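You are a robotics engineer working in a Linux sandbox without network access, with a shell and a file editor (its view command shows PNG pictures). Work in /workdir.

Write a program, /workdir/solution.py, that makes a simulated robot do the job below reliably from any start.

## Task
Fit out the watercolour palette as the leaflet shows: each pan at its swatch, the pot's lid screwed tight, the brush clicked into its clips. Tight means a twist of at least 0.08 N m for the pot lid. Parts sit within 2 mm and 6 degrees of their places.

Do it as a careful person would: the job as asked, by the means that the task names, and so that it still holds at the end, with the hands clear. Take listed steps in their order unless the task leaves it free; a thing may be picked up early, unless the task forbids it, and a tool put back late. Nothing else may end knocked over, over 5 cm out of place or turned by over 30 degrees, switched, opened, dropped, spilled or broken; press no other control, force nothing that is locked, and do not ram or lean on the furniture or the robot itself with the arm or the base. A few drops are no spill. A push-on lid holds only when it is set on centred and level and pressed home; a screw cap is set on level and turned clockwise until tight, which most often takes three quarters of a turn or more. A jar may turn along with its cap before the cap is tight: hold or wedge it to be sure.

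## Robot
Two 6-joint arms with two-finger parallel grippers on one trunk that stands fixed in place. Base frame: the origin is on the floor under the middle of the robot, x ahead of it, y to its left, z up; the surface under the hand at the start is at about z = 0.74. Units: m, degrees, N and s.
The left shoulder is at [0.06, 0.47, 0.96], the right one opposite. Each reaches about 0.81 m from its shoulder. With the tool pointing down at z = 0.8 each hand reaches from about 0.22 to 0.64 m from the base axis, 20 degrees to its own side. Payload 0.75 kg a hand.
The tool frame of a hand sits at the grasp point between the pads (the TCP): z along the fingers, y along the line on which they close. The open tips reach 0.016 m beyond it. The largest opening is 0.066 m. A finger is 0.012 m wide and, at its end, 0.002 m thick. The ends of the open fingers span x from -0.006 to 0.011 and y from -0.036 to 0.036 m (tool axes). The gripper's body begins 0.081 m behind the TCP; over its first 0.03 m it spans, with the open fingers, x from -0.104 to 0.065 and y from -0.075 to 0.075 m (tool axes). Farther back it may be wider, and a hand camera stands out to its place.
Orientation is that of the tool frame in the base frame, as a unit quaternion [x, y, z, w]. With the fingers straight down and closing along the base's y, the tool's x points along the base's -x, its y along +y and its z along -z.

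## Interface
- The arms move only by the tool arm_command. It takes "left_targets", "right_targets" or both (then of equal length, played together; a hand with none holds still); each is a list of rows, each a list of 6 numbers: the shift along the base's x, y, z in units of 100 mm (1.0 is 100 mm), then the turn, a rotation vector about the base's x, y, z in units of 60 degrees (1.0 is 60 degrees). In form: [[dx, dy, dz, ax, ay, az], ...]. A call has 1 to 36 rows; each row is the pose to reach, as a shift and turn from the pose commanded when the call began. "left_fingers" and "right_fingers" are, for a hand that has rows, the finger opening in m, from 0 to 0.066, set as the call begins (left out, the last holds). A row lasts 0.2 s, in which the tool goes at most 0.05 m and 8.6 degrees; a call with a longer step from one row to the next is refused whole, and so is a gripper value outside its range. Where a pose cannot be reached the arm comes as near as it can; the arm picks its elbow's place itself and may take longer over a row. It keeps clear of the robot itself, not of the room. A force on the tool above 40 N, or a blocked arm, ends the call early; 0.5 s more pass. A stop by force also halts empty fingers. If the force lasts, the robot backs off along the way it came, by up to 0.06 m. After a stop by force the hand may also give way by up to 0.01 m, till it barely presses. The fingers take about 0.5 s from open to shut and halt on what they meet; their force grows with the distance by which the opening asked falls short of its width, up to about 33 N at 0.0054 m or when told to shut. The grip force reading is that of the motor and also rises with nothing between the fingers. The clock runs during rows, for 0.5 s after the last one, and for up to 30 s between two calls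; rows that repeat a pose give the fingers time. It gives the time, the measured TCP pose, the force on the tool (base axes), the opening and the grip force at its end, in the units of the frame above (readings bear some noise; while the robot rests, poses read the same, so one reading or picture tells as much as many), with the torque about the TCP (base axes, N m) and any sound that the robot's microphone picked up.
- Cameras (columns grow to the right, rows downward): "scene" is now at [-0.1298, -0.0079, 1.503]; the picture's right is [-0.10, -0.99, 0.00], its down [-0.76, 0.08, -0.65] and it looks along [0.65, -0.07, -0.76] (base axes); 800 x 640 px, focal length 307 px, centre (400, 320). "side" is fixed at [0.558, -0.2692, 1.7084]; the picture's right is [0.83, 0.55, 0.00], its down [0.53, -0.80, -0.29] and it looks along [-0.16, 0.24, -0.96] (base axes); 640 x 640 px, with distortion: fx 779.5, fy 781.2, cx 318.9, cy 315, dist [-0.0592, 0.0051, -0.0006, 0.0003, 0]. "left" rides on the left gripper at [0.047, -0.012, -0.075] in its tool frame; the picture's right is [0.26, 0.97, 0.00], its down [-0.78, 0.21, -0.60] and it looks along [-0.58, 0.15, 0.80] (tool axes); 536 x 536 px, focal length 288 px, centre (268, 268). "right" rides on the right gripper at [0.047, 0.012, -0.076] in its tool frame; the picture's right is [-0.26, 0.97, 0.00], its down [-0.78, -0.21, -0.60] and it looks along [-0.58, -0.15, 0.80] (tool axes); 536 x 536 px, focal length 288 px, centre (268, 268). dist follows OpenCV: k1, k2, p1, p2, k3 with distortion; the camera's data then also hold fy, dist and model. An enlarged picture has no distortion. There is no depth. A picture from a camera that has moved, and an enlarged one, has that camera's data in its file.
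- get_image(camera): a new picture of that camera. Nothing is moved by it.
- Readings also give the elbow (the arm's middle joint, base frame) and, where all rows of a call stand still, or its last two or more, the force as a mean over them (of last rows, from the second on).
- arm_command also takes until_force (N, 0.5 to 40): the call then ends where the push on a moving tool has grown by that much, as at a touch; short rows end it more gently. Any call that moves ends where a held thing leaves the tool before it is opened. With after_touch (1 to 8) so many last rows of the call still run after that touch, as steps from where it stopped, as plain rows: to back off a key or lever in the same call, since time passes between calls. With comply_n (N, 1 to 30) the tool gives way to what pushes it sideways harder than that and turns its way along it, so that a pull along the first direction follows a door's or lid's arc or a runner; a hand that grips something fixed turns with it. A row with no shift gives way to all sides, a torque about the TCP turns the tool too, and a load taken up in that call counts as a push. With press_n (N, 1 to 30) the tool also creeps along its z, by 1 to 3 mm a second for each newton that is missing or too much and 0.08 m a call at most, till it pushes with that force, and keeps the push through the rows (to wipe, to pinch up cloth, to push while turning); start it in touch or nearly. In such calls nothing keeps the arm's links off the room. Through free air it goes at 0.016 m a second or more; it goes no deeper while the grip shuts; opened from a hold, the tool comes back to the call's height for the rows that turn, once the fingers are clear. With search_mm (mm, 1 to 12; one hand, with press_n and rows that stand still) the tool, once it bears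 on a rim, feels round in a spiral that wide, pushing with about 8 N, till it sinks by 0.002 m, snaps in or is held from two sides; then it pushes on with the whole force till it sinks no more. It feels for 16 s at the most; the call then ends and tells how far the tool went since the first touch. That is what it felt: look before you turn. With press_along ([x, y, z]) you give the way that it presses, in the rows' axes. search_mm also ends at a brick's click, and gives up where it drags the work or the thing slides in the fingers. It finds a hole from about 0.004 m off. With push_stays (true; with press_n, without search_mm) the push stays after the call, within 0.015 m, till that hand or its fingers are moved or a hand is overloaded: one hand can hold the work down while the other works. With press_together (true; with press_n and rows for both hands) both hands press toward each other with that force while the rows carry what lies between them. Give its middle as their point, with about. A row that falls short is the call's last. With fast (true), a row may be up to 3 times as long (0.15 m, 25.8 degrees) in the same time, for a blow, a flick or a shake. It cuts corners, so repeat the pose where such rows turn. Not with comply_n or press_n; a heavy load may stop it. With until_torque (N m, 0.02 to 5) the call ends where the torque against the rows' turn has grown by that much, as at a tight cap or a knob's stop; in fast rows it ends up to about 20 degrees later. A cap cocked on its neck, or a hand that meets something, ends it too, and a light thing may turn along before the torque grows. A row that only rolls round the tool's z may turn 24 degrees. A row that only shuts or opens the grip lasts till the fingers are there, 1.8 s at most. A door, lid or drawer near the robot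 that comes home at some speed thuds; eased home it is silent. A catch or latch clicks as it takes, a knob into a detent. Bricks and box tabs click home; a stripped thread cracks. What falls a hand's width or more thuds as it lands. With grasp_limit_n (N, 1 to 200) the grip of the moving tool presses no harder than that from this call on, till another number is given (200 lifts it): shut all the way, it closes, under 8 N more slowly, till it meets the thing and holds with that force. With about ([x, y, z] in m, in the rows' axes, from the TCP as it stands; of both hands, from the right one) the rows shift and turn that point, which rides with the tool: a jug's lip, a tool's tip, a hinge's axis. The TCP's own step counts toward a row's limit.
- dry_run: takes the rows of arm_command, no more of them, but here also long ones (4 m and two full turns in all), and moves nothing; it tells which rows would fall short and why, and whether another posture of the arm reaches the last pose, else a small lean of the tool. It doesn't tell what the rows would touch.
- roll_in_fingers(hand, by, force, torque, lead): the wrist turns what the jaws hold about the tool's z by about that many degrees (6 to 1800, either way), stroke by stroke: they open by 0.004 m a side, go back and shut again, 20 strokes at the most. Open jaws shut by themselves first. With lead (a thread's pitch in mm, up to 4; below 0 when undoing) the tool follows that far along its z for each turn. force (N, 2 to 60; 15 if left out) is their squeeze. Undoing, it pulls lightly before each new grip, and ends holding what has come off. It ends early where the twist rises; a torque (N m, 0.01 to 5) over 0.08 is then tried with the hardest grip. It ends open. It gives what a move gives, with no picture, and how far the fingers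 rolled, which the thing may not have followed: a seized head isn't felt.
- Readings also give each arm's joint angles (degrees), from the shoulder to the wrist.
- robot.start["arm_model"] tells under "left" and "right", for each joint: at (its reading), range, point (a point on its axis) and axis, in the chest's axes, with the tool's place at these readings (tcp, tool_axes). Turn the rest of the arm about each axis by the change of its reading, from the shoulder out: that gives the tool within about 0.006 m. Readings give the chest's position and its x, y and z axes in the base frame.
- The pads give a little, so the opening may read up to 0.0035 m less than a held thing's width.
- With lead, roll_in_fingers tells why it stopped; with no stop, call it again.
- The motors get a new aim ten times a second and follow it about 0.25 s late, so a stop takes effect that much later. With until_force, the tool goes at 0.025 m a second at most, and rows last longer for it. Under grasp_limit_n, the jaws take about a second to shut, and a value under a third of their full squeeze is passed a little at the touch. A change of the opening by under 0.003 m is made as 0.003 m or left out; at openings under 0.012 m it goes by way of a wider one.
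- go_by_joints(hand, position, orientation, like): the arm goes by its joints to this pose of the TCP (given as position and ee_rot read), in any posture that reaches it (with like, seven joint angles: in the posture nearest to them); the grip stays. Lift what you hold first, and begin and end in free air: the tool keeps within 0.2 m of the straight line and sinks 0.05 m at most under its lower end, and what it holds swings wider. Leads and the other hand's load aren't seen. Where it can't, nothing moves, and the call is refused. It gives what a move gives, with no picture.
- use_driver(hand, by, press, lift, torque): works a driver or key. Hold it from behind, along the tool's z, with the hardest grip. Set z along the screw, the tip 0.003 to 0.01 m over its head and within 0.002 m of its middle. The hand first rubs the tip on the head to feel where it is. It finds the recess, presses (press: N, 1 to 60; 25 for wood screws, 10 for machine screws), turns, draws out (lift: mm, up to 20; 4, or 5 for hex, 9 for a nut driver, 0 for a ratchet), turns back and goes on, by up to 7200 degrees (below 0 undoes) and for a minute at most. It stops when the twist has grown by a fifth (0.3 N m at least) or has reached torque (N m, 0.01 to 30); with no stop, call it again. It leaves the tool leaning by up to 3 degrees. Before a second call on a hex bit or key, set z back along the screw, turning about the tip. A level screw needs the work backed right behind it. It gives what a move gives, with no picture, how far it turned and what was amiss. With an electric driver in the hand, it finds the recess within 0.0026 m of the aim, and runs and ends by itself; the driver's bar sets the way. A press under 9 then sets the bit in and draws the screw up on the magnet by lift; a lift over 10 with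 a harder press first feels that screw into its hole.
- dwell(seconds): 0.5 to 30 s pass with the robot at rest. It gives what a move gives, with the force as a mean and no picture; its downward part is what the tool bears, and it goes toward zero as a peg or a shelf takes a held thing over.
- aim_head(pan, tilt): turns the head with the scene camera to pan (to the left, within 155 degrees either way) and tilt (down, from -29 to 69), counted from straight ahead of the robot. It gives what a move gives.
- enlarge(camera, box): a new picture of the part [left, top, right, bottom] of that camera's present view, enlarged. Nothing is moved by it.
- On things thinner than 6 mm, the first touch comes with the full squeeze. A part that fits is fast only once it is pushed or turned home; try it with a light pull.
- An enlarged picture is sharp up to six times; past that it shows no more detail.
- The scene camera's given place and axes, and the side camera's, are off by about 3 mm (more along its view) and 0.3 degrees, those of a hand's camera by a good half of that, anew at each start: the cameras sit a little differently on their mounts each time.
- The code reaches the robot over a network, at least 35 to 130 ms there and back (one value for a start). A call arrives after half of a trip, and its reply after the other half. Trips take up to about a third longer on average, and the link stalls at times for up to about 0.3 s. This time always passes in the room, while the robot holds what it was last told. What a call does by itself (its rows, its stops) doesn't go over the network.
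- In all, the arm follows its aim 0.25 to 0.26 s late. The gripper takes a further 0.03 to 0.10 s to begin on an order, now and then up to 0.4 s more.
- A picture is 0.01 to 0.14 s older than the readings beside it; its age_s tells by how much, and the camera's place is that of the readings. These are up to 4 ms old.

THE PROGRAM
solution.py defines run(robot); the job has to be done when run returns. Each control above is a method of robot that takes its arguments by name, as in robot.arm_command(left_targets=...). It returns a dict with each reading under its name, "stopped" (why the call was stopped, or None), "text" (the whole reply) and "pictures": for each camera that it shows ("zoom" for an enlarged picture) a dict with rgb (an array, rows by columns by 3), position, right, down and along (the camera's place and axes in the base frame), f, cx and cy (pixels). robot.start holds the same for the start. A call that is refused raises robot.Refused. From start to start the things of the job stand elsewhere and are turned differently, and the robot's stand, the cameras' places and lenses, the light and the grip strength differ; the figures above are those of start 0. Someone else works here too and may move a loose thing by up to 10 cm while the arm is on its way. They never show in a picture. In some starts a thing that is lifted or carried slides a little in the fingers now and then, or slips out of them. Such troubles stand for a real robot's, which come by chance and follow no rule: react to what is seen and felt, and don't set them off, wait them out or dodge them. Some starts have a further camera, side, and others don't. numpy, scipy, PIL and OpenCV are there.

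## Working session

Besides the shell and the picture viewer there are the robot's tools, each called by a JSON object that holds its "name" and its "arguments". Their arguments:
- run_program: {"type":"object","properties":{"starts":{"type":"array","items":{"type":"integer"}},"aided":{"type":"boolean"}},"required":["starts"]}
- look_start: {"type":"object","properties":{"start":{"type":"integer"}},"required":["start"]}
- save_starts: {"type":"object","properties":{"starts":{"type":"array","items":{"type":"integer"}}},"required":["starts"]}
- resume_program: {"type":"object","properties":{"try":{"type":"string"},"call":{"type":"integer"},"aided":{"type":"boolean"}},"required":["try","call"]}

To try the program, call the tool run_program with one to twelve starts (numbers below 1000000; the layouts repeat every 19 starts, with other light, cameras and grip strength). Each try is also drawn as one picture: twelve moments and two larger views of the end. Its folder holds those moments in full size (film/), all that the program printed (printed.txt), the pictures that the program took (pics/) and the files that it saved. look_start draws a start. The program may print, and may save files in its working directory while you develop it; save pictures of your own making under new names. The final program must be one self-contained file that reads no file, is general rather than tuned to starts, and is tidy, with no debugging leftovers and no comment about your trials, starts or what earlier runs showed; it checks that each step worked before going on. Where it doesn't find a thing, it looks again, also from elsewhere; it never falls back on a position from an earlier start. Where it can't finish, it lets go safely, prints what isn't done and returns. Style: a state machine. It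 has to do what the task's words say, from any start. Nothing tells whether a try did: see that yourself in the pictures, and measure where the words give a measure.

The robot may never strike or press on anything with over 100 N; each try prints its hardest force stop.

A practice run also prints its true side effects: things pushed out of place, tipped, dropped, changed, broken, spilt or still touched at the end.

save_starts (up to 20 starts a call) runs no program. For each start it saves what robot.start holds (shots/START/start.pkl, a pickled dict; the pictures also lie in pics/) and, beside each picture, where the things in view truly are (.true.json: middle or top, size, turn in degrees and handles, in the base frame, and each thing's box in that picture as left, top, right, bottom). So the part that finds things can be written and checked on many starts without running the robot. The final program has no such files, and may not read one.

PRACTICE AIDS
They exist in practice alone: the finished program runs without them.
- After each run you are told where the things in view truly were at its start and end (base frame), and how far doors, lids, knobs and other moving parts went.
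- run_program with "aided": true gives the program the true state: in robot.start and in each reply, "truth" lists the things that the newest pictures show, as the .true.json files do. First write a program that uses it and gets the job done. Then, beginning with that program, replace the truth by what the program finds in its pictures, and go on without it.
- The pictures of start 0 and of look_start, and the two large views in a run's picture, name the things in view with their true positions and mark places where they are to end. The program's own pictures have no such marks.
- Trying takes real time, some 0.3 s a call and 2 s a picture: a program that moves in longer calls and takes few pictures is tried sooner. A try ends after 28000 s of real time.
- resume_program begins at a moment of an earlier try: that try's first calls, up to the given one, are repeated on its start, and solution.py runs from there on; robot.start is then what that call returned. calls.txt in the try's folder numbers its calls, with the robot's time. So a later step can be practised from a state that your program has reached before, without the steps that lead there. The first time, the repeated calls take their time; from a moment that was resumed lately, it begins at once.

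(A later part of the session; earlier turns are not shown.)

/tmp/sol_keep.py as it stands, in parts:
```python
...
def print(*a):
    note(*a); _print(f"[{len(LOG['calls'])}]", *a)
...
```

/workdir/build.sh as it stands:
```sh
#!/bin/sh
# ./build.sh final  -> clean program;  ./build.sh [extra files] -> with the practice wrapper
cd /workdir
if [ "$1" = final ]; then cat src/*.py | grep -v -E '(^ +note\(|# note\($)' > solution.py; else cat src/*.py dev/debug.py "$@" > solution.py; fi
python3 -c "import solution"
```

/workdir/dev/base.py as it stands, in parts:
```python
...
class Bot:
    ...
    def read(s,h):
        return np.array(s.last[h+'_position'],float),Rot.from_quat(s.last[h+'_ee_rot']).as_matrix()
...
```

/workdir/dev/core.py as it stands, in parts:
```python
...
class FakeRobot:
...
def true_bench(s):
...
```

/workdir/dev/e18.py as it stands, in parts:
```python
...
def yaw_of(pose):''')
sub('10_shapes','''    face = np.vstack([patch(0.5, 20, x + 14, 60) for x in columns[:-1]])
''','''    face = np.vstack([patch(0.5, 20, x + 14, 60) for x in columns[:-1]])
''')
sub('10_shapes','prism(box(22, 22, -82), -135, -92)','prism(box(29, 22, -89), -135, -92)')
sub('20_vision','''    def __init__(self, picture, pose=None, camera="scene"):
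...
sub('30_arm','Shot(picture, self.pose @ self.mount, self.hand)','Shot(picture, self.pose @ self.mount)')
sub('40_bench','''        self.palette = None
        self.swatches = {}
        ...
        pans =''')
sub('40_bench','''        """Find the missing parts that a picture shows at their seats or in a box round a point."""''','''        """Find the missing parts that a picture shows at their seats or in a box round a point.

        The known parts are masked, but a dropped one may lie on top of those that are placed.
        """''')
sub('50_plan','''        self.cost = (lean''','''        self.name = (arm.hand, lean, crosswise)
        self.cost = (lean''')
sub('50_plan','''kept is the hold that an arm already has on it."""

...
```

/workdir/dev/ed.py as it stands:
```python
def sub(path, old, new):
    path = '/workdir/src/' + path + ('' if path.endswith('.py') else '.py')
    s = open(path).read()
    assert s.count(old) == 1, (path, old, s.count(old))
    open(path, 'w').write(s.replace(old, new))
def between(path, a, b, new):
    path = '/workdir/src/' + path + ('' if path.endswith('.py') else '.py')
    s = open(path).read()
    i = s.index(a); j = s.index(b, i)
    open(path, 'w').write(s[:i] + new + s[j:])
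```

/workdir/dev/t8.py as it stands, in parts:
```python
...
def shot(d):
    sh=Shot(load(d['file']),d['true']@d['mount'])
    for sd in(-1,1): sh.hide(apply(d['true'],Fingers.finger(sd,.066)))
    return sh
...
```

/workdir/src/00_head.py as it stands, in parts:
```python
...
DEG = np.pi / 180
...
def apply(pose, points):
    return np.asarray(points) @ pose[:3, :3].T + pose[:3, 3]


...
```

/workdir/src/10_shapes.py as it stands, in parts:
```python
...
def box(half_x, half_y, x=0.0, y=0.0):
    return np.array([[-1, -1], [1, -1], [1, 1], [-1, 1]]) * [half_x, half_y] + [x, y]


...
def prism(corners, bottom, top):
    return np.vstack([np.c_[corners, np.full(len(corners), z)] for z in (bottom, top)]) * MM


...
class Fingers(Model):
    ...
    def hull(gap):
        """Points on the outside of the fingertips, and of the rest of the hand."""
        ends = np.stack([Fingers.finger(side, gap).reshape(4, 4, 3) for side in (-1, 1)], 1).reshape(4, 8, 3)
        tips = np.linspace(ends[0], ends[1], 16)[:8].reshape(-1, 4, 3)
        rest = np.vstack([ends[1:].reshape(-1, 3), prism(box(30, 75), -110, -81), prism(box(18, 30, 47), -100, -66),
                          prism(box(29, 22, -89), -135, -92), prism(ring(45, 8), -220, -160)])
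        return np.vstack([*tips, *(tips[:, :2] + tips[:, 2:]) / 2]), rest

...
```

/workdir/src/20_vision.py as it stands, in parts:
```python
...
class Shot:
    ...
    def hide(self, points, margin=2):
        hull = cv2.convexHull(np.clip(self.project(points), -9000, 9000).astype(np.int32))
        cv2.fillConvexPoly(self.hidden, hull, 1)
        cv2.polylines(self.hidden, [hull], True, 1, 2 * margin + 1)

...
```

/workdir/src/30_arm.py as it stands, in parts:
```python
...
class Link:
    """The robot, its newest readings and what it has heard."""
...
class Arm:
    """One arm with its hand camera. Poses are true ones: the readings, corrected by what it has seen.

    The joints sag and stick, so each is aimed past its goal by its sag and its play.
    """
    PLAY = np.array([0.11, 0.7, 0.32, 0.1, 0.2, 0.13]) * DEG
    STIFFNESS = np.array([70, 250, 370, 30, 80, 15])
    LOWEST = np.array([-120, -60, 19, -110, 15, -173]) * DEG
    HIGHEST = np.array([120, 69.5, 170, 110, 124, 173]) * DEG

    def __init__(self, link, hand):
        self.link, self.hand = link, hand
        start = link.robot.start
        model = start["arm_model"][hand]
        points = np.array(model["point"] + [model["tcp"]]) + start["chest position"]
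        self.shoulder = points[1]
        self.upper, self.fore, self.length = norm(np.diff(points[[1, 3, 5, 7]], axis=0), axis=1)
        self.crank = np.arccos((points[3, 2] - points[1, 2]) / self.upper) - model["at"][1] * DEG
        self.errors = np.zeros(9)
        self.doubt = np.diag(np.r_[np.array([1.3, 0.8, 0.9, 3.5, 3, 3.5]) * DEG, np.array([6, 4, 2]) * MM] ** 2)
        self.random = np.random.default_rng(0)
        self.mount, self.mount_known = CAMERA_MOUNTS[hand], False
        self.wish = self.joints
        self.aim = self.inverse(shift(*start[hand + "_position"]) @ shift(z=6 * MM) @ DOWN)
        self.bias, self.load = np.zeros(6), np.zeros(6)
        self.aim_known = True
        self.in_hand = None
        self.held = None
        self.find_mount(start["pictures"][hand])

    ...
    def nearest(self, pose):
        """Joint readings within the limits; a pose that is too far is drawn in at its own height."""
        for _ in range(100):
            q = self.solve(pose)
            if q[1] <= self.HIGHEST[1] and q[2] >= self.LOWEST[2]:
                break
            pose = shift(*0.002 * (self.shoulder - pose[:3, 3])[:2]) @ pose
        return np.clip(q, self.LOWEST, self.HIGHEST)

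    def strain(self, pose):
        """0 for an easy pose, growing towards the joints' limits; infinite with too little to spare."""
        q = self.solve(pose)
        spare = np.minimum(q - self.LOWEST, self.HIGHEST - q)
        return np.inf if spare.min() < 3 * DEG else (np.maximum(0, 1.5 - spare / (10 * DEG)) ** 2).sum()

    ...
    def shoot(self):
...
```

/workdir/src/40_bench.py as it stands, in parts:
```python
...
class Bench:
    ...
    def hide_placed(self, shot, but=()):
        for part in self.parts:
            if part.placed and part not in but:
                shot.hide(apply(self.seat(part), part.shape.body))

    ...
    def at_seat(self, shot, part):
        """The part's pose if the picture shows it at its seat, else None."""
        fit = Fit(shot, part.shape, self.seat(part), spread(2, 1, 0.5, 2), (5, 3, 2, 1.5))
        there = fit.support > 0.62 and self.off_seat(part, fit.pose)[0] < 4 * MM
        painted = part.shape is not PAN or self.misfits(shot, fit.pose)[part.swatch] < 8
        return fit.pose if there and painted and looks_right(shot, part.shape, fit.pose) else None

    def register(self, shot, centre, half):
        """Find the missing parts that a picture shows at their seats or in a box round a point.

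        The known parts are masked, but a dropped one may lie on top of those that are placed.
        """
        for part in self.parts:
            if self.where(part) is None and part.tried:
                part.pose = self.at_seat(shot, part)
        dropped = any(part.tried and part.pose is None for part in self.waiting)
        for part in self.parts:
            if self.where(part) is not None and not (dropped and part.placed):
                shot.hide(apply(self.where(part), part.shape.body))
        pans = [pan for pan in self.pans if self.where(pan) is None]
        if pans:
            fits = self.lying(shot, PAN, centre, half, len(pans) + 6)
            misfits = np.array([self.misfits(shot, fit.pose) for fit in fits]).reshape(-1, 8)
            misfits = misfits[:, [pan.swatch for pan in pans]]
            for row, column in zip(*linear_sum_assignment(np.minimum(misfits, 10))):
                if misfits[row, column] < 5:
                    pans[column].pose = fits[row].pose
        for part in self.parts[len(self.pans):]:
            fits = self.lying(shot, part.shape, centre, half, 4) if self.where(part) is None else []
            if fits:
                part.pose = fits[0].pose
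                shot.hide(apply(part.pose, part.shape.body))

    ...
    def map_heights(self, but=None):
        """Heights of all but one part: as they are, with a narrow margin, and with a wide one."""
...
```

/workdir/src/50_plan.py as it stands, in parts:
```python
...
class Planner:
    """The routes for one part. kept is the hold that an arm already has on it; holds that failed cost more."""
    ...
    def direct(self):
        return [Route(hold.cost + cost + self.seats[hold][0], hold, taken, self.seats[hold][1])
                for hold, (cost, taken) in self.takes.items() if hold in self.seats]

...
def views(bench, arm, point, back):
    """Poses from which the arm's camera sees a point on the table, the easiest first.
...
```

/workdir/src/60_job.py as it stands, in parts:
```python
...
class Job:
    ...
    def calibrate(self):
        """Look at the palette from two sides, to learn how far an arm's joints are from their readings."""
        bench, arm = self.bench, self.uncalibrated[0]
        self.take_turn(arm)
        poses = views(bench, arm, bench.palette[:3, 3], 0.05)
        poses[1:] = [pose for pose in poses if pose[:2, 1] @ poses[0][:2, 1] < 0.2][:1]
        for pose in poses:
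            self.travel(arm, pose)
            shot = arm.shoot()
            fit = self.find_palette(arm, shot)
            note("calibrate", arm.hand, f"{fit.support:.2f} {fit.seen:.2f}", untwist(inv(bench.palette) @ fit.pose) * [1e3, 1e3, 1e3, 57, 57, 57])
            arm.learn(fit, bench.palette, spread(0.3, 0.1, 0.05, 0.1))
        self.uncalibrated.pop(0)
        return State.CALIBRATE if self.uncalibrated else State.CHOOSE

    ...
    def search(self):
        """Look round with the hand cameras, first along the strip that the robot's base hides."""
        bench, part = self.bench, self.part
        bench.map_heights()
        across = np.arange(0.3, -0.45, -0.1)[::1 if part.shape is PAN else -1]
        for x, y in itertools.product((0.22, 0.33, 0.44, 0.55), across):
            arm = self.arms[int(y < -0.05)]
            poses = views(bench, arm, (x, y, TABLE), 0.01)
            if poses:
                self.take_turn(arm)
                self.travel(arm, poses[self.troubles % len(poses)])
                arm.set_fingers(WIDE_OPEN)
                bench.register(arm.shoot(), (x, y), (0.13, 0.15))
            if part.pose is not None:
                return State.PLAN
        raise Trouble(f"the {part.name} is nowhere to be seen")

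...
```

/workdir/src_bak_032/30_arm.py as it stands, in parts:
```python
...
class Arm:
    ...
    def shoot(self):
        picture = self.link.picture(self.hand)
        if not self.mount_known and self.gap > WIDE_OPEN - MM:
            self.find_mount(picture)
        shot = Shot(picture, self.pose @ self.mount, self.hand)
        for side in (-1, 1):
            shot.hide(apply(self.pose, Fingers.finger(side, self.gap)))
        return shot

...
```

```bash
cd /workdir/dev && cat t47.py; cat > e19.py <<'E'
from ed import *
sub('30_arm','''    LOWEST = np.array([-120, -60, 19, -110, 15, -173]) * DEG
    HIGHEST = np.array([120, 69.5, 170, 110, 124, 173]) * DEG
''','''    SWING = {"left": (-73, 120), "right": (-120, 73)}
''')
sub('30_arm','''        self.errors = np.zeros(9)
''','''        ranges = [self.SWING[hand], (-60, 69.5), (19, 170), (-110, 110), (15, 124), (-173, 173)]
        self.lowest, self.highest = np.transpose(ranges) * DEG
        self.errors = np.zeros(9)
''')
s=open('/workdir/src/30_arm.py').read().replace('self.LOWEST','self.lowest').replace('self.HIGHEST','self.highest');open('/workdir/src/30_arm.py','w').write(s)
sub('10_shapes','prism(box(29, 22, -89), -135, -92)','prism(box(22, 22, -82), -135, -92)')
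between('40_bench','        """Find the missing parts that a picture','        pans = [pan','''        """Find the missing parts that a picture shows at their seats or in a box round a point."""
        for part in self.waiting:
            if part.pose is None and part.tried:
                part.pose = self.at_seat(shot, part)
            if part.pose is not None:
                shot.hide(apply(part.pose, part.shape.body))
''')
sub('60_job','''                bench.register(arm.shoot(), (x, y), (0.13, 0.15))
''','''                shot = arm.shoot()
                bench.hide_placed(shot)
                bench.register(shot, (x, y), (0.13, 0.15))
''')
E
python3 e19.py; cat > t56.py <<'E'
from core import *
for s in range(19):
    b=true_bench(s);b.map_heights();link=Link(FakeRobot(s));arms=[Arm(link,h) for h in('left','right')];o=[]
    for arm in arms:
        poses=views(b,arm,b.palette[:3,3],.05);poses[1:]=[p for p in poses if p[:2,1]@poses[0][:2,1]<.2][:1]
        o.append([f"{arm.strain(p):.1f}" for p in poses])
    c=[]
    for p in b.parts:
        pl=Planner(b,arms,p,None);r=min(x.cost for x in pl.direct())
        c.append(f"{r:.1f}");p.placed=True
    print(s,o,' '.join(c))
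E
python3 t56.py
```

```text
from core import *
import core
for s in range(19):
    link=Link(FakeRobot(s));Arm.find_mount=lambda*a:None;arms=[Arm(link,h) for h in('left','right')];b=true_bench(s);o=[]
    for p in b.parts[:3]+b.parts[8:]:
        pl=Planner(b,arms,p,None);h=min(pl.takes,key=lambda h:h.cost+pl.takes[h][0]);c=h.cost+pl.takes[h][0]
        if c>1.5:o.append(f"{p.name} {p.pose[:2,3].round(3)} {yaw_of(p.pose)/DEG:.0f}: {c:.1f} {h.arm.hand[0]} lean {np.degrees(np.arcsin(h.grip[2,0])):.0f} x{h.crosswise}")
    print(s,*o,sep=' | ')
0 [['0.0', '0.8'], ['0.0', '0.0']] 0.2 0.1 0.3 0.6 1.1 2.2 inf inf 0.0 0.0 0.1 0.7
1 [['0.0', '0.6'], ['0.0', '0.0']] 162.0 177.3 0.4 0.7 2.4 2.4 inf inf 0.1 0.0 0.0 0.0
2 [['0.0'], ['0.0', '0.0']] 0.5 0.9 1.6 2.9 inf inf inf inf 1.3 0.0 0.0 0.7
3 [['0.0'], ['0.0', '0.0']] 0.4 4.2 1.2 2.2 inf inf inf inf 0.0 0.0 0.0 0.7
4 [['0.0'], ['0.0', '0.0']] 1.6 0.2 inf 1.8 0.4 inf inf inf 0.0 0.0 0.1 1.3
5 [['0.0'], ['0.0', '0.0']] 0.6 1.2 2.1 inf inf inf inf inf 0.4 0.0 0.5 0.7
6 [['0.0', '0.9'], ['0.0', '0.0']] 160.3 112.6 0.5 0.6 1.6 3.5 inf inf 0.0 0.3 0.0 0.7
7 [['0.0', '0.0'], ['0.0', '0.0']] 1.8 0.0 0.1 0.4 0.6 1.3 2.3 inf 0.5 0.5 0.0 0.7
8 [['0.0'], ['0.0', '0.0']] inf 0.8 0.8 inf 2.2 inf 1.9 3.0 0.0 0.1 2.7 0.9
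9 [['0.0', '0.9'], ['0.0', '0.0']] 0.8 1.2 0.2 0.6 1.0 inf 4.5 inf 0.0 0.0 0.0 0.7
10 [['0.0'], ['0.0', '0.0']] 112.3 0.5 1.3 1.9 6.3 inf inf inf 0.0 0.0 0.0 0.1
11 [['0.0'], ['0.0', '0.0']] 168.3 2.3 0.1 0.0 inf 1.2 1.5 inf 0.0 0.0 0.9 0.7
12 [['0.0', '0.0'], ['0.0', '0.0']] 1.8 4.0 0.0 0.1 0.4 0.8 1.7 3.2 0.1 0.0 0.1 1.1
13 [['0.0'], ['0.0', '0.0']] 1.6 0.8 1.6 2.6 inf inf inf inf 0.0 0.0 0.1 0.7
14 [['0.0', '0.9'], ['0.0', '0.0']] 160.0 0.2 0.5 0.9 1.7 3.0 inf inf 0.0 0.0 0.0 0.7
15 [['0.0'], ['0.0', '0.0']] 0.2 0.4 1.0 2.2 inf inf inf inf 0.0 0.0 0.1 0.7
16 [['0.0'], ['0.0', '0.0']] 3.5 inf inf inf 2.7 4.4 3.5 inf 1.7 0.0 0.0 3.1
17 [['0.0', '0.9'], ['0.0', '0.0']] 0.8 66.3 1.6 0.5 0.9 1.7 4.1 inf 0.0 0.0 0.0 0.7
18 [['0.0'], ['0.0', '0.0']] 1.2 2.2 3.1 1.5 inf inf inf inf 0.0 0.0 0.0 0.1
```

```bash
cd /workdir && cp src_bak_032/30_arm.py src/30_arm.py && sed -i 's/Shot(picture, self.pose @ self.mount, self.hand)/Shot(picture, self.pose @ self.mount)/' src/30_arm.py && ./build.sh && sed -n '/def register/,/keeping clear/p' src/40_bench.py
```

```text
    def register(self, shot, centre, half):
        """Find the missing parts that a picture shows at their seats or in a box round a point."""
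        for part in self.waiting:
            if part.pose is None and part.tried:
                part.pose = self.at_seat(shot, part)
            if part.pose is not None:
                shot.hide(apply(part.pose, part.shape.body))
        pans = [pan for pan in self.pans if self.where(pan) is None]
        if pans:
            fits = self.lying(shot, PAN, centre, half, len(pans) + 6)
            misfits = np.array([self.misfits(shot, fit.pose) for fit in fits]).reshape(-1, 8)
            misfits = misfits[:, [pan.swatch for pan in pans]]
            for row, column in zip(*linear_sum_assignment(np.minimum(misfits, 10))):
                if misfits[row, column] < 5:
                    pans[column].pose = fits[row].pose
        for part in self.parts[len(self.pans):]:
            fits = self.lying(shot, part.shape, centre, half, 4) if self.where(part) is None else []
            if fits:
                part.pose = fits[0].pose
                shot.hide(apply(part.pose, part.shape.body))

    # keeping clear
```

{"name": "run_program", "arguments": {"starts": [100,101,102,103,104,105,106,107,108,109,110,111]}}

```text
start 100: the program ran to its end; ended at 520 s after 342 calls; force stops 0; side effects: none; picture: runs/034_start100/film.png
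truly, at the start (base frame, m): watercolour palette middle [0.44, -0.095, 0.748], turned -100.0 degrees; paint pan middle [0.431, 0.214, 0.747], turned -78.0 degrees; paint pan middle [0.485, 0.126, 0.747], turned 88.0 degrees; paint pan middle [0.595, 0.203, 0.747], turned 88.0 degrees; paint pan middle [0.264, 0.019, 0.747], turned -144.0 degrees; paint pan middle [0.278, 0.08, 0.747], turned -116.0 degrees; paint pan middle [0.585, 0.101, 0.747], turned -146.0 degrees; paint pan middle [0.332, 0.146, 0.747], turned -113.0 degrees; paint pan middle [0.468, 0.076, 0.747], turned -81.0 degrees; mixing dish middle [0.563, -0.328, 0.748], turned -119.0 degrees; water pot middle [0.384, -0.296, 0.759], turned -77.0 degrees; pot lid middle [0.281, -0.359, 0.746], turned 13.0 degrees; travel brush middle [0.252, -0.177, 0.752], turned -115.0 degrees; brush rest middle [0.254, -0.174, 0.746], turned -115.0 degrees; palette leaflet middle [0.729, -0.102, 0.873], turned -93.0 degrees; mould rib middle [0.282, 0.355, 0.747], turned -90.0 degrees
truly, at the end (base frame, m): watercolour palette middle [0.437, -0.094, 0.748], turned -100.0 degrees; paint pan middle [0.452, 0.002, 0.755], turned 80.0 degrees; paint pan middle [0.447, -0.025, 0.755], turned 80.0 degrees; paint pan middle [0.442, -0.053, 0.755], turned 81.0 degrees; paint pan middle [0.437, -0.08, 0.755], turned 80.0 degrees; paint pan middle [0.433, -0.107, 0.755], turned -100.0 degrees; paint pan middle [0.428, -0.135, 0.755], turned 80.0 degrees; paint pan middle [0.423, -0.163, 0.755], turned -100.0 degrees; paint pan middle [0.419, -0.19, 0.755], turned 80.0 degrees; mixing dish middle [0.392, -0.035, 0.756], turned 81.0 degrees; water pot middle [0.367, -0.157, 0.767], turned 87.0 degrees; pot lid middle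 [0.367, -0.157, 0.784], turned -61.0 degrees; travel brush middle [0.342, -0.082, 0.757], turned -100.0 degrees; mould rib middle [0.282, 0.445, 0.747], turned -90.0 degrees; mould rib middle [0.282, 0.4, 0.747], turned -90.0 degrees; mould rib middle [0.282, 0.49, 0.747], turned -90.0 degrees
[342] The palette is fitted out.

start 101: the program ran to its end; ended at 565 s after 356 calls; force stops 0; side effects: none; picture: runs/034_start101/film.png
truly, at the start (base frame, m): watercolour palette middle [0.424, -0.055, 0.748], turned -91.0 degrees; paint pan middle [0.57, 0.1, 0.747], turned 91.0 degrees; paint pan middle [0.252, 0.009, 0.747], turned 26.0 degrees; paint pan middle [0.564, 0.198, 0.747], turned 104.0 degrees; paint pan middle [0.228, 0.118, 0.747], turned 97.0 degrees; paint pan middle [0.447, 0.206, 0.747], turned 159.0 degrees; paint pan middle [0.499, 0.129, 0.747], turned -14.0 degrees; paint pan middle [0.22, 0.188, 0.747], turned -107.0 degrees; paint pan middle [0.354, 0.115, 0.747], turned -130.0 degrees; mixing dish middle [0.507, -0.243, 0.748], turned -178.0 degrees; water pot middle [0.24, -0.117, 0.759], turned 161.0 degrees; pot lid middle [0.364, -0.289, 0.746], turned 94.0 degrees; travel brush middle [0.241, -0.277, 0.752], turned -105.0 degrees; brush rest middle [0.243, -0.274, 0.746], turned -105.0 degrees; mould rib middle [0.282, 0.355, 0.747], turned -90.0 degrees; mould rib middle [0.282, 0.4, 0.747], turned -90.0 degrees
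truly, at the end (base frame, m): watercolour palette middle [0.421, -0.054, 0.748], turned -91.0 degrees; paint pan middle [0.421, 0.044, 0.755], turned 89.0 degrees; paint pan middle [0.42, 0.016, 0.755], turned 89.0 degrees; paint pan middle [0.42, -0.012, 0.755], turned 89.0 degrees; paint pan middle [0.419, -0.039, 0.755], turned 89.0 degrees; paint pan middle [0.419, -0.068, 0.755], turned -91.0 degrees; paint pan middle [0.418, -0.096, 0.755], turned -91.0 degrees; paint pan middle [0.417, -0.124, 0.755], turned -91.0 degrees; paint pan middle [0.417, -0.152, 0.755], turned -91.0 degrees; mixing dish middle [0.368, -0.003, 0.756], turned 89.0 degrees; water pot middle [0.361, -0.127, 0.767], turned 20.0 degrees; pot lid middle [0.361, -0.127, 0.784], turned -105.0 degrees; travel brush middle [0.325, -0.056, 0.757], turned -91.0 degrees; mould rib middle [0.282, 0.4, 0.747], turned -90.0 degrees; mould rib middle [0.282, 0.445, 0.747], turned -90.0 degrees; mould rib middle [0.282, 0.355, 0.747], turned -90.0 degrees
[356] The palette is fitted out.

start 102: the program ran to its end; ended at 513 s after 316 calls; force stops 0; side effects: none; picture: runs/034_start102/film.png
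truly, at the start (base frame, m): watercolour palette middle [0.44, -0.011, 0.748], turned -95.0 degrees; paint pan middle [0.474, 0.226, 0.747], turned -168.0 degrees; paint pan middle [0.282, 0.162, 0.747], turned -78.0 degrees; paint pan middle [0.403, 0.319, 0.747], turned 100.0 degrees; paint pan middle [0.24, 0.001, 0.747], turned 142.0 degrees; paint pan middle [0.348, 0.194, 0.747], turned -114.0 degrees; paint pan middle [0.498, 0.164, 0.747], turned 178.0 degrees; paint pan middle [0.321, 0.282, 0.747], turned -176.0 degrees; paint pan middle [0.417, 0.165, 0.747], turned 63.0 degrees; mixing dish middle [0.515, -0.26, 0.748], turned 42.0 degrees; water pot middle [0.223, -0.101, 0.759], turned 33.0 degrees; pot lid middle [0.388, -0.22, 0.746], turned 150.0 degrees; travel brush middle [0.262, -0.24, 0.752], turned -79.0 degrees; brush rest middle [0.262, -0.236, 0.746], turned -79.0 degrees; mould rib middle [0.282, 0.405, 0.747], turned -90.0 degrees; mould rib middle [0.282, 0.45, 0.747], turned -90.0 degrees
truly, at the end (base frame, m): watercolour palette middle [0.437, -0.008, 0.748], turned -95.0 degrees; paint pan middle [0.443, 0.089, 0.755], turned 86.0 degrees; paint pan middle [0.441, 0.061, 0.755], turned -95.0 degrees; paint pan middle [0.438, 0.034, 0.755], turned 85.0 degrees; paint pan middle [0.436, 0.006, 0.755], turned 85.0 degrees; paint pan middle [0.434, -0.022, 0.755], turned -95.0 degrees; paint pan middle [0.431, -0.05, 0.755], turned 85.0 degrees; paint pan middle [0.429, -0.078, 0.755], turned -95.0 degrees; paint pan middle [0.427, -0.105, 0.755], turned -95.0 degrees; mixing dish middle [0.387, 0.047, 0.756], turned 85.0 degrees; water pot middle [0.372, -0.077, 0.767], turned 35.0 degrees; pot lid middle [0.372, -0.077,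 0.784], turned 82.0 degrees; travel brush middle [0.341, -0.004, 0.757], turned -95.0 degrees; mould rib middle [0.282, 0.405, 0.747], turned -90.0 degrees; mould rib middle [0.282, 0.45, 0.747], turned -90.0 degrees; mould rib middle [0.282, 0.495, 0.747], turned -90.0 degrees
[316] The palette is fitted out.

start 103: the program ran to its end; ended at 629 s after 416 calls; force stops 0; side effects: none; picture: runs/034_start103/film.png
truly, at the start (base frame, m): watercolour palette middle [0.452, -0.154, 0.748], turned 93.0 degrees; paint pan middle [0.484, 0.162, 0.747], turned 127.0 degrees; paint pan middle [0.259, -0.064, 0.747], turned -71.0 degrees; paint pan middle [0.499, 0.027, 0.747], turned 16.0 degrees; paint pan middle [0.269, 0.015, 0.747], turned -85.0 degrees; paint pan middle [0.289, 0.136, 0.747], turned -128.0 degrees; paint pan middle [0.553, 0.027, 0.747], turned -180.0 degrees; paint pan middle [0.218, 0.066, 0.747], turned -94.0 degrees; paint pan middle [0.445, 0.086, 0.747], turned 82.0 degrees; mixing dish middle [0.458, -0.4, 0.748], turned 52.0 degrees; water pot middle [0.341, -0.348, 0.759], turned -122.0 degrees; pot lid middle [0.314, -0.438, 0.746], turned 21.0 degrees; travel brush middle [0.246, -0.298, 0.752], turned -119.0 degrees; brush rest middle [0.249, -0.295, 0.746], turned -119.0 degrees; mould rib middle [0.282, 0.255, 0.747], turned -90.0 degrees; mould rib middle [0.282, 0.3, 0.747], turned -90.0 degrees
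truly, at the end (base frame, m): watercolour palette middle [0.448, -0.158, 0.748], turned 93.0 degrees; paint pan middle [0.456, -0.256, 0.755], turned 93.0 degrees; paint pan middle [0.454, -0.228, 0.755], turned -86.0 degrees; paint pan middle [0.452, -0.2, 0.755], turned 94.0 degrees; paint pan middle [0.45, -0.172, 0.755], turned 94.0 degrees; paint pan middle [0.449, -0.144, 0.755], turned -87.0 degrees; paint pan middle [0.447, -0.116, 0.755], turned 93.0 degrees; paint pan middle [0.446, -0.088, 0.755], turned 93.0 degrees; paint pan middle [0.444, -0.061, 0.755], turned 93.0 degrees; mixing dish middle [0.505, -0.206, 0.756], turned 94.0 degrees; water pot middle [0.501, -0.079, 0.767], turned -21.0 degrees; pot lid middle [0.501, -0.079, 0.784], turned -51.0 degrees; travel brush middle [0.543, -0.149, 0.757], turned 93.0 degrees; mould rib middle [0.282, 0.39, 0.747], turned -90.0 degrees; mould rib middle [0.282, 0.345, 0.747], turned -90.0 degrees; mould rib middle [0.282, 0.3, 0.747], turned -90.0 degrees
[17] pick: the pan 1 is not where it was
[416] The palette is fitted out.

start 104: the program ran to its end; ended at 495 s after 338 calls; force stops 0; side effects: none; picture: runs/034_start104/film.png
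truly, at the start (base frame, m): watercolour palette middle [0.42, -0.05, 0.748], turned -90.0 degrees; paint pan middle [0.42, 0.2, 0.747], turned -71.0 degrees; paint pan middle [0.391, 0.123, 0.747], turned 136.0 degrees; paint pan middle [0.552, 0.174, 0.747], turned -41.0 degrees; paint pan middle [0.231, 0.088, 0.747], turned 161.0 degrees; paint pan middle [0.246, 0.188, 0.747], turned -120.0 degrees; paint pan middle [0.518, 0.117, 0.747], turned 117.0 degrees; paint pan middle [0.255, 0.284, 0.747], turned 173.0 degrees; paint pan middle [0.487, 0.216, 0.747], turned 129.0 degrees; mixing dish middle [0.517, -0.285, 0.748], turned -122.0 degrees; water pot middle [0.407, -0.231, 0.759], turned -73.0 degrees; pot lid middle [0.399, -0.325, 0.746], turned 170.0 degrees; travel brush middle [0.232, -0.211, 0.752], turned -81.0 degrees; brush rest middle [0.232, -0.207, 0.746], turned -81.0 degrees; mould rib middle [0.282, 0.355, 0.747], turned -90.0 degrees; palette leaflet middle [0.724, -0.136, 0.873], turned -97.0 degrees
truly, at the end (base frame, m): watercolour palette middle [0.416, -0.047, 0.748], turned -90.0 degrees; paint pan middle [0.414, 0.051, 0.755], turned 90.0 degrees; paint pan middle [0.414, 0.023, 0.755], turned -90.0 degrees; paint pan middle [0.415, -0.005, 0.755], turned -90.0 degrees; paint pan middle [0.415, -0.033, 0.755], turned -90.0 degrees; paint pan middle [0.415, -0.061, 0.755], turned -89.0 degrees; paint pan middle [0.415, -0.089, 0.755], turned 90.0 degrees; paint pan middle [0.415, -0.117, 0.755], turned -90.0 degrees; paint pan middle [0.415, -0.145, 0.755], turned -90.0 degrees; mixing dish middle [0.363, 0.004, 0.756], turned 90.0 degrees; water pot middle [0.358, -0.121, 0.767], turned 101.0 degrees; pot lid middle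 [0.358, -0.121, 0.784], turned 105.0 degrees; travel brush middle [0.32, -0.051, 0.757], turned -90.0 degrees; mould rib middle [0.282, 0.4, 0.747], turned -90.0 degrees; mould rib middle [0.282, 0.445, 0.747], turned -90.0 degrees; mould rib middle [0.282, 0.355, 0.747], turned -90.0 degrees
[338] The palette is fitted out.

start 105: the program ran to its end; ended at 671 s after 415 calls; force stops 0; side effects: none; picture: runs/034_start105/film.png
truly, at the start (base frame, m): watercolour palette middle [0.451, -0.096, 0.748], turned -81.0 degrees; paint pan middle [0.424, 0.171, 0.747], turned -83.0 degrees; paint pan middle [0.316, 0.084, 0.747], turned -54.0 degrees; paint pan middle [0.512, 0.204, 0.747], turned -160.0 degrees; paint pan middle [0.229, -0.067, 0.747], turned -85.0 degrees; paint pan middle [0.367, 0.182, 0.747], turned 133.0 degrees; paint pan middle [0.512, 0.086, 0.747], turned 44.0 degrees; paint pan middle [0.306, 0.14, 0.747], turned -87.0 degrees; paint pan middle [0.408, 0.111, 0.747], turned 157.0 degrees; mixing dish middle [0.462, -0.356, 0.748], turned -83.0 degrees; water pot middle [0.356, -0.308, 0.759], turned -89.0 degrees; pot lid middle [0.367, -0.376, 0.746], turned 53.0 degrees; travel brush middle [0.278, -0.324, 0.752], turned -103.0 degrees; brush rest middle [0.28, -0.321, 0.746], turned -103.0 degrees; mould rib middle [0.282, 0.305, 0.747], turned -90.0 degrees; mould rib middle [0.282, 0.35, 0.747], turned -90.0 degrees
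truly, at the end (base frame, m): watercolour palette middle [0.447, -0.097, 0.748], turned -81.0 degrees; paint pan middle [0.43, -0.001, 0.755], turned -81.0 degrees; paint pan middle [0.434, -0.028, 0.755], turned 99.0 degrees; paint pan middle [0.438, -0.056, 0.755], turned 99.0 degrees; paint pan middle [0.443, -0.083, 0.755], turned 99.0 degrees; paint pan middle [0.447, -0.11, 0.755], turned -81.0 degrees; paint pan middle [0.452, -0.138, 0.755], turned -81.0 degrees; paint pan middle [0.456, -0.166, 0.755], turned -80.0 degrees; paint pan middle [0.46, -0.194, 0.755], turned -81.0 degrees; mixing dish middle [0.385, -0.057, 0.756], turned 99.0 degrees; water pot middle [0.402, -0.179, 0.767], turned 100.0 degrees; pot lid middle [0.402, -0.179, 0.784], turned -25.0 degrees; travel brush middle [0.353, -0.116, 0.757], turned -81.0 degrees; mould rib middle [0.282, 0.44, 0.747], turned -90.0 degrees; mould rib middle [0.282, 0.395, 0.747], turned -90.0 degrees; mould rib middle [0.282, 0.35, 0.747], turned -90.0 degrees
[129] pick: the pan 5 is not where it was
[415] The palette is fitted out.

start 106: the program ran to its end; ended at 615 s after 391 calls; force stops 0; side effects: none; picture: runs/034_start106/film.png
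truly, at the start (base frame, m): watercolour palette middle [0.467, -0.179, 0.748], turned 3.0 degrees; paint pan middle [0.384, -0.014, 0.747], turned 17.0 degrees; paint pan middle [0.27, -0.061, 0.747], turned 11.0 degrees; paint pan middle [0.585, 0.089, 0.747], turned -4.0 degrees; paint pan middle [0.268, 0.052, 0.747], turned 89.0 degrees; paint pan middle [0.219, 0.162, 0.747], turned -76.0 degrees; paint pan middle [0.534, -0.004, 0.747], turned -125.0 degrees; paint pan middle [0.414, 0.116, 0.747], turned -24.0 degrees; paint pan middle [0.468, 0.033, 0.747], turned 19.0 degrees; mixing dish middle [0.445, -0.398, 0.748], turned 24.0 degrees; water pot middle [0.283, -0.219, 0.759], turned 173.0 degrees; pot lid middle [0.294, -0.372, 0.746], turned 171.0 degrees; travel brush middle [0.233, -0.328, 0.752], turned -93.0 degrees; brush rest middle [0.234, -0.324, 0.746], turned -93.0 degrees; mould rib middle [0.282, 0.255, 0.747], turned -90.0 degrees; mould rib middle [0.282, 0.3, 0.747], turned -90.0 degrees
truly, at the end (base frame, m): watercolour palette middle [0.463, -0.185, 0.748], turned 2.0 degrees; paint pan middle [0.364, -0.19, 0.755], turned -179.0 degrees; paint pan middle [0.393, -0.189, 0.755], turned 2.0 degrees; paint pan middle [0.421, -0.188, 0.755], turned -179.0 degrees; paint pan middle [0.449, -0.188, 0.755], turned 1.0 degrees; paint pan middle [0.477, -0.186, 0.755], turned 2.0 degrees; paint pan middle [0.505, -0.185, 0.755], turned 2.0 degrees; paint pan middle [0.533, -0.185, 0.755], turned -178.0 degrees; paint pan middle [0.561, -0.184, 0.755], turned 2.0 degrees; mixing dish middle [0.413, -0.241, 0.756], turned 2.0 degrees; water pot middle [0.54, -0.24, 0.767], turned 74.0 degrees; pot lid middle [0.54, -0.24, 0.784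], turned 78.0 degrees; travel brush middle [0.469, -0.281, 0.757], turned 1.0 degrees; mould rib middle [0.282, 0.39, 0.747], turned -90.0 degrees; mould rib middle [0.282, 0.345, 0.747], turned -90.0 degrees; brush rest middle [0.233, -0.324, 0.746], turned -93.0 degrees
[176] check: the pan 6 does not sit in its place
[391] The palette is fitted out.

start 107: the program ran to its end; ended at 552 s after 347 calls; force stops 0; side effects: none; picture: runs/034_start107/film.png
truly, at the start (base frame, m): watercolour palette middle [0.379, -0.041, 0.748], turned -91.0 degrees; paint pan middle [0.448, 0.21, 0.747], turned 74.0 degrees; paint pan middle [0.365, 0.152, 0.747], turned -55.0 degrees; paint pan middle [0.56, 0.176, 0.747], turned 130.0 degrees; paint pan middle [0.215, 0.074, 0.747], turned 145.0 degrees; paint pan middle [0.376, 0.213, 0.747], turned 157.0 degrees; paint pan middle [0.568, 0.088, 0.747], turned 122.0 degrees; paint pan middle [0.237, 0.214, 0.747], turned -67.0 degrees; paint pan middle [0.481, 0.149, 0.747], turned -61.0 degrees; mixing dish middle [0.456, -0.215, 0.748], turned 13.0 degrees; water pot middle [0.357, -0.278, 0.759], turned -82.0 degrees; pot lid middle [0.322, -0.347, 0.746], turned -3.0 degrees; travel brush middle [0.231, -0.272, 0.752], turned -90.0 degrees; mould rib middle [0.282, 0.355, 0.747], turned -90.0 degrees; brush rest middle [0.232, -0.268, 0.746], turned -90.0 degrees; deckle frame middle [0.47, 0.405, 0.746], turned -90.0 degrees
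truly, at the end (base frame, m): watercolour palette middle [0.376, -0.036, 0.748], turned -92.0 degrees; paint pan middle [0.377, 0.061, 0.755], turned 88.0 degrees; paint pan middle [0.376, 0.033, 0.755], turned -92.0 degrees; paint pan middle [0.375, 0.005, 0.755], turned 88.0 degrees; paint pan middle [0.374, -0.023, 0.755], turned -91.0 degrees; paint pan middle [0.374, -0.051, 0.755], turned -91.0 degrees; paint pan middle [0.373, -0.078, 0.755], turned 88.0 degrees; paint pan middle [0.372, -0.107, 0.755], turned 88.0 degrees; paint pan middle [0.371, -0.134, 0.755], turned -91.0 degrees; mixing dish middle [0.323, 0.016, 0.756], turned -91.0 degrees; water pot middle [0.316, -0.109, 0.767], turned 92.0 degrees; pot lid middle [0.316, -0.109, 0.784], turned -68.0 degrees; travel brush middle [0.28, -0.038, 0.757], turned -92.0 degrees; mould rib middle [0.282, 0.4, 0.747], turned -90.0 degrees; mould rib middle [0.282, 0.445, 0.747], turned -90.0 degrees; mould rib middle [0.282, 0.355, 0.747], turned -90.0 degrees
[19] pick: the pan 1 is not where it was
[195] check: the pan 8 does not sit in its place
[347] The palette is fitted out.

start 108: the program ran to its end; ended at 652 s after 442 calls; force stops 0; side effects: none; picture: runs/034_start108/film.png
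truly, at the start (base frame, m): watercolour palette middle [0.473, -0.082, 0.748], turned -87.0 degrees; paint pan middle [0.555, 0.09, 0.747], turned 66.0 degrees; paint pan middle [0.351, 0.151, 0.747], turned -151.0 degrees; paint pan middle [0.559, 0.244, 0.747], turned -96.0 degrees; paint pan middle [0.215, 0.028, 0.747], turned 31.0 degrees; paint pan middle [0.303, 0.277, 0.747], turned -173.0 degrees; paint pan middle [0.467, 0.211, 0.747], turned 24.0 degrees; paint pan middle [0.246, 0.156, 0.747], turned -39.0 degrees; paint pan middle [0.287, 0.087, 0.747], turned -25.0 degrees; mixing dish middle [0.501, -0.324, 0.748], turned -6.0 degrees; water pot middle [0.412, -0.253, 0.759], turned 12.0 degrees; pot lid middle [0.303, -0.327, 0.746], turned 42.0 degrees; travel brush middle [0.26, -0.192, 0.752], turned -55.0 degrees; brush rest middle [0.258, -0.188, 0.746], turned -55.0 degrees; mould rib middle [0.282, 0.355, 0.747], turned -90.0 degrees; mould rib middle [0.282, 0.4, 0.747], turned -90.0 degrees
truly, at the end (base frame, m): watercolour palette middle [0.472, -0.082, 0.748], turned -86.0 degrees; paint pan middle [0.464, 0.016, 0.755], turned -86.0 degrees; paint pan middle [0.466, -0.012, 0.755], turned -87.0 degrees; paint pan middle [0.467, -0.04, 0.755], turned -87.0 degrees; paint pan middle [0.469, -0.068, 0.755], turned 93.0 degrees; paint pan middle [0.471, -0.095, 0.755], turned 94.0 degrees; paint pan middle [0.472, -0.123, 0.755], turned -87.0 degrees; paint pan middle [0.474, -0.151, 0.755], turned -87.0 degrees; paint pan middle [0.476, -0.179, 0.755], turned -86.0 degrees; mixing dish middle [0.414, -0.036, 0.756], turned 94.0 degrees; water pot middle [0.418, -0.159, 0.767], turned -172.0 degrees; pot lid middle [0.418, -0.159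, 0.784], turned -38.0 degrees; travel brush middle [0.376, -0.092, 0.757], turned -87.0 degrees; mould rib middle [0.282, 0.445, 0.747], turned -90.0 degrees; mould rib middle [0.282, 0.4, 0.747], turned -90.0 degrees; mould rib middle [0.282, 0.49, 0.747], turned -90.0 degrees
[272] pick: the pan 8 is not where it was
[322] pick: the pot is not where it was
[442] The palette is fitted out.

start 109: the program ran to its end; ended at 531 s after 356 calls; force stops 0; side effects: none; picture: runs/034_start109/film.png
truly, at the start (base frame, m): watercolour palette middle [0.426, -0.06, 0.748], turned -95.0 degrees; paint pan middle [0.427, 0.185, 0.747], turned 51.0 degrees; paint pan middle [0.265, 0.062, 0.747], turned 63.0 degrees; paint pan middle [0.557, 0.198, 0.747], turned 134.0 degrees; paint pan middle [0.361, 0.134, 0.747], turned -16.0 degrees; paint pan middle [0.28, 0.121, 0.747], turned -167.0 degrees; paint pan middle [0.566, 0.139, 0.747], turned -55.0 degrees; paint pan middle [0.219, 0.171, 0.747], turned -114.0 degrees; paint pan middle [0.484, 0.16, 0.747], turned -98.0 degrees; mixing dish middle [0.521, -0.299, 0.748], turned -55.0 degrees; water pot middle [0.402, -0.253, 0.759], turned -107.0 degrees; pot lid middle [0.332, -0.242, 0.746], turned 103.0 degrees; travel brush middle [0.256, -0.281, 0.752], turned -108.0 degrees; brush rest middle [0.258, -0.277, 0.746], turned -108.0 degrees; mould rib middle [0.282, 0.355, 0.747], turned -90.0 degrees; mould rib middle [0.282, 0.4, 0.747], turned -90.0 degrees
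truly, at the end (base frame, m): watercolour palette middle [0.425, -0.057, 0.748], turned -95.0 degrees; paint pan middle [0.431, 0.04, 0.755], turned 86.0 degrees; paint pan middle [0.428, 0.012, 0.755], turned 85.0 degrees; paint pan middle [0.426, -0.016, 0.755], turned 85.0 degrees; paint pan middle [0.424, -0.043, 0.755], turned 85.0 degrees; paint pan middle [0.422, -0.071, 0.755], turned -95.0 degrees; paint pan middle [0.419, -0.099, 0.755], turned -95.0 degrees; paint pan middle [0.417, -0.127, 0.755], turned -94.0 degrees; paint pan middle [0.415, -0.155, 0.755], turned 86.0 degrees; mixing dish middle [0.375, -0.002, 0.756], turned 86.0 degrees; water pot middle [0.361, -0.127, 0.767], turned 58.0 degrees; pot lid middle [0.361, -0.127, 0.784], turned 30.0 degrees; travel brush middle [0.329, -0.054, 0.757], turned -95.0 degrees; mould rib middle [0.282, 0.4, 0.747], turned -90.0 degrees; mould rib middle [0.282, 0.445, 0.747], turned -90.0 degrees; mould rib middle [0.282, 0.355, 0.747], turned -90.0 degrees
[356] The palette is fitted out.

start 110: the program ran to its end; ended at 678 s after 415 calls; force stops 0; side effects: none; picture: runs/034_start110/film.png
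truly, at the start (base frame, m): watercolour palette middle [0.439, -0.094, 0.748], turned -87.0 degrees; paint pan middle [0.412, 0.197, 0.747], turned 138.0 degrees; paint pan middle [0.254, -0.03, 0.747], turned -47.0 degrees; paint pan middle [0.493, 0.192, 0.747], turned -120.0 degrees; paint pan middle [0.41, 0.101, 0.747], turned 101.0 degrees; paint pan middle [0.249, 0.136, 0.747], turned 163.0 degrees; paint pan middle [0.573, 0.137, 0.747], turned 1.0 degrees; paint pan middle [0.318, 0.078, 0.747], turned 21.0 degrees; paint pan middle [0.494, 0.066, 0.747], turned 88.0 degrees; mixing dish middle [0.459, -0.382, 0.748], turned -24.0 degrees; water pot middle [0.387, -0.287, 0.759], turned -91.0 degrees; pot lid middle [0.33, -0.375, 0.746], turned 83.0 degrees; travel brush middle [0.246, -0.269, 0.752], turned -116.0 degrees; brush rest middle [0.249, -0.266, 0.746], turned -116.0 degrees; mould rib middle [0.282, 0.305, 0.747], turned -90.0 degrees; mould rib middle [0.282, 0.35, 0.747], turned -90.0 degrees
truly, at the end (base frame, m): watercolour palette middle [0.437, -0.091, 0.748], turned -87.0 degrees; paint pan middle [0.431, 0.006, 0.755], turned -87.0 degrees; paint pan middle [0.432, -0.021, 0.755], turned -87.0 degrees; paint pan middle [0.433, -0.05, 0.755], turned -87.0 degrees; paint pan middle [0.435, -0.077, 0.755], turned 92.0 degrees; paint pan middle [0.436, -0.106, 0.755], turned -87.0 degrees; paint pan middle [0.437, -0.133, 0.755], turned 93.0 degrees; paint pan middle [0.439, -0.161, 0.755], turned 93.0 degrees; paint pan middle [0.44, -0.189, 0.755], turned -87.0 degrees; mixing dish middle [0.381, -0.044, 0.756], turned 93.0 degrees; water pot middle [0.382, -0.168, 0.767], turned 82.0 degrees; pot lid middle [0.382, -0.168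, 0.784], turned 8.0 degrees; travel brush middle [0.341, -0.1, 0.757], turned -87.0 degrees; mould rib middle [0.282, 0.44, 0.747], turned -90.0 degrees; mould rib middle [0.282, 0.395, 0.747], turned -90.0 degrees; mould rib middle [0.282, 0.35, 0.747], turned -90.0 degrees
[199] pick: the pan 8 is not where it was
[415] The palette is fitted out.

start 111: the program ran to its end; ended at 833 s after 531 calls; force stops 0; side effects: none; picture: runs/034_start111/film.png
truly, at the start (base frame, m): watercolour palette middle [0.46, -0.062, 0.748], turned -179.0 degrees; paint pan middle [0.422, 0.125, 0.747], turned -113.0 degrees; paint pan middle [0.337, 0.122, 0.747], turned -2.0 degrees; paint pan middle [0.592, 0.207, 0.747], turned 65.0 degrees; paint pan middle [0.258, -0.01, 0.747], turned -135.0 degrees; paint pan middle [0.34, 0.229, 0.747], turned -132.0 degrees; paint pan middle [0.579, 0.094, 0.747], turned -55.0 degrees; paint pan middle [0.284, 0.237, 0.747], turned -95.0 degrees; paint pan middle [0.486, 0.111, 0.747], turned 175.0 degrees; mixing dish middle [0.508, -0.3, 0.748], turned 117.0 degrees; water pot middle [0.355, -0.213, 0.759], turned -4.0 degrees; pot lid middle [0.419, -0.273, 0.746], turned -62.0 degrees; travel brush middle [0.236, -0.287, 0.752], turned -112.0 degrees; brush rest middle [0.238, -0.284, 0.746], turned -112.0 degrees; mould rib middle [0.282, 0.355, 0.747], turned -90.0 degrees; mould rib middle [0.282, 0.4, 0.747], turned -90.0 degrees
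truly, at the end (base frame, m): watercolour palette middle [0.455, -0.064, 0.748], turned -180.0 degrees; paint pan middle [0.553, -0.061, 0.755], turned -180.0 degrees; paint pan middle [0.525, -0.062, 0.755], turned 0.0 degrees; paint pan middle [0.497, -0.062, 0.755], turned -180.0 degrees; paint pan middle [0.469, -0.062, 0.755], turned -180.0 degrees; paint pan middle [0.441, -0.062, 0.755], turned 1.0 degrees; paint pan middle [0.413, -0.063, 0.755], turned 0.0 degrees; paint pan middle [0.385, -0.063, 0.755], turned -180.0 degrees; paint pan middle [0.356, -0.063, 0.755], turned -179.0 degrees; mixing dish middle [0.504, -0.009, 0.756], turned -179.0 degrees; water pot middle [0.379, -0.006, 0.767], turned 78.0 degrees; pot lid middle [0.379, -0.006, 0.784], turned -122.0 degrees; travel brush middle [0.45, 0.032, 0.757], turned -180.0 degrees; mould rib middle [0.282, 0.445, 0.747], turned -90.0 degrees; mould rib middle [0.282, 0.4, 0.747], turned -90.0 degrees; mould rib middle [0.282, 0.49, 0.747], turned -90.0 degrees
[140] pick: the pan 4 is not where it was
[324] insert: the left hand was stopped: out of reach
[336] insert: the left hand was stopped: out of reach
[531] The palette is fitted out.
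```

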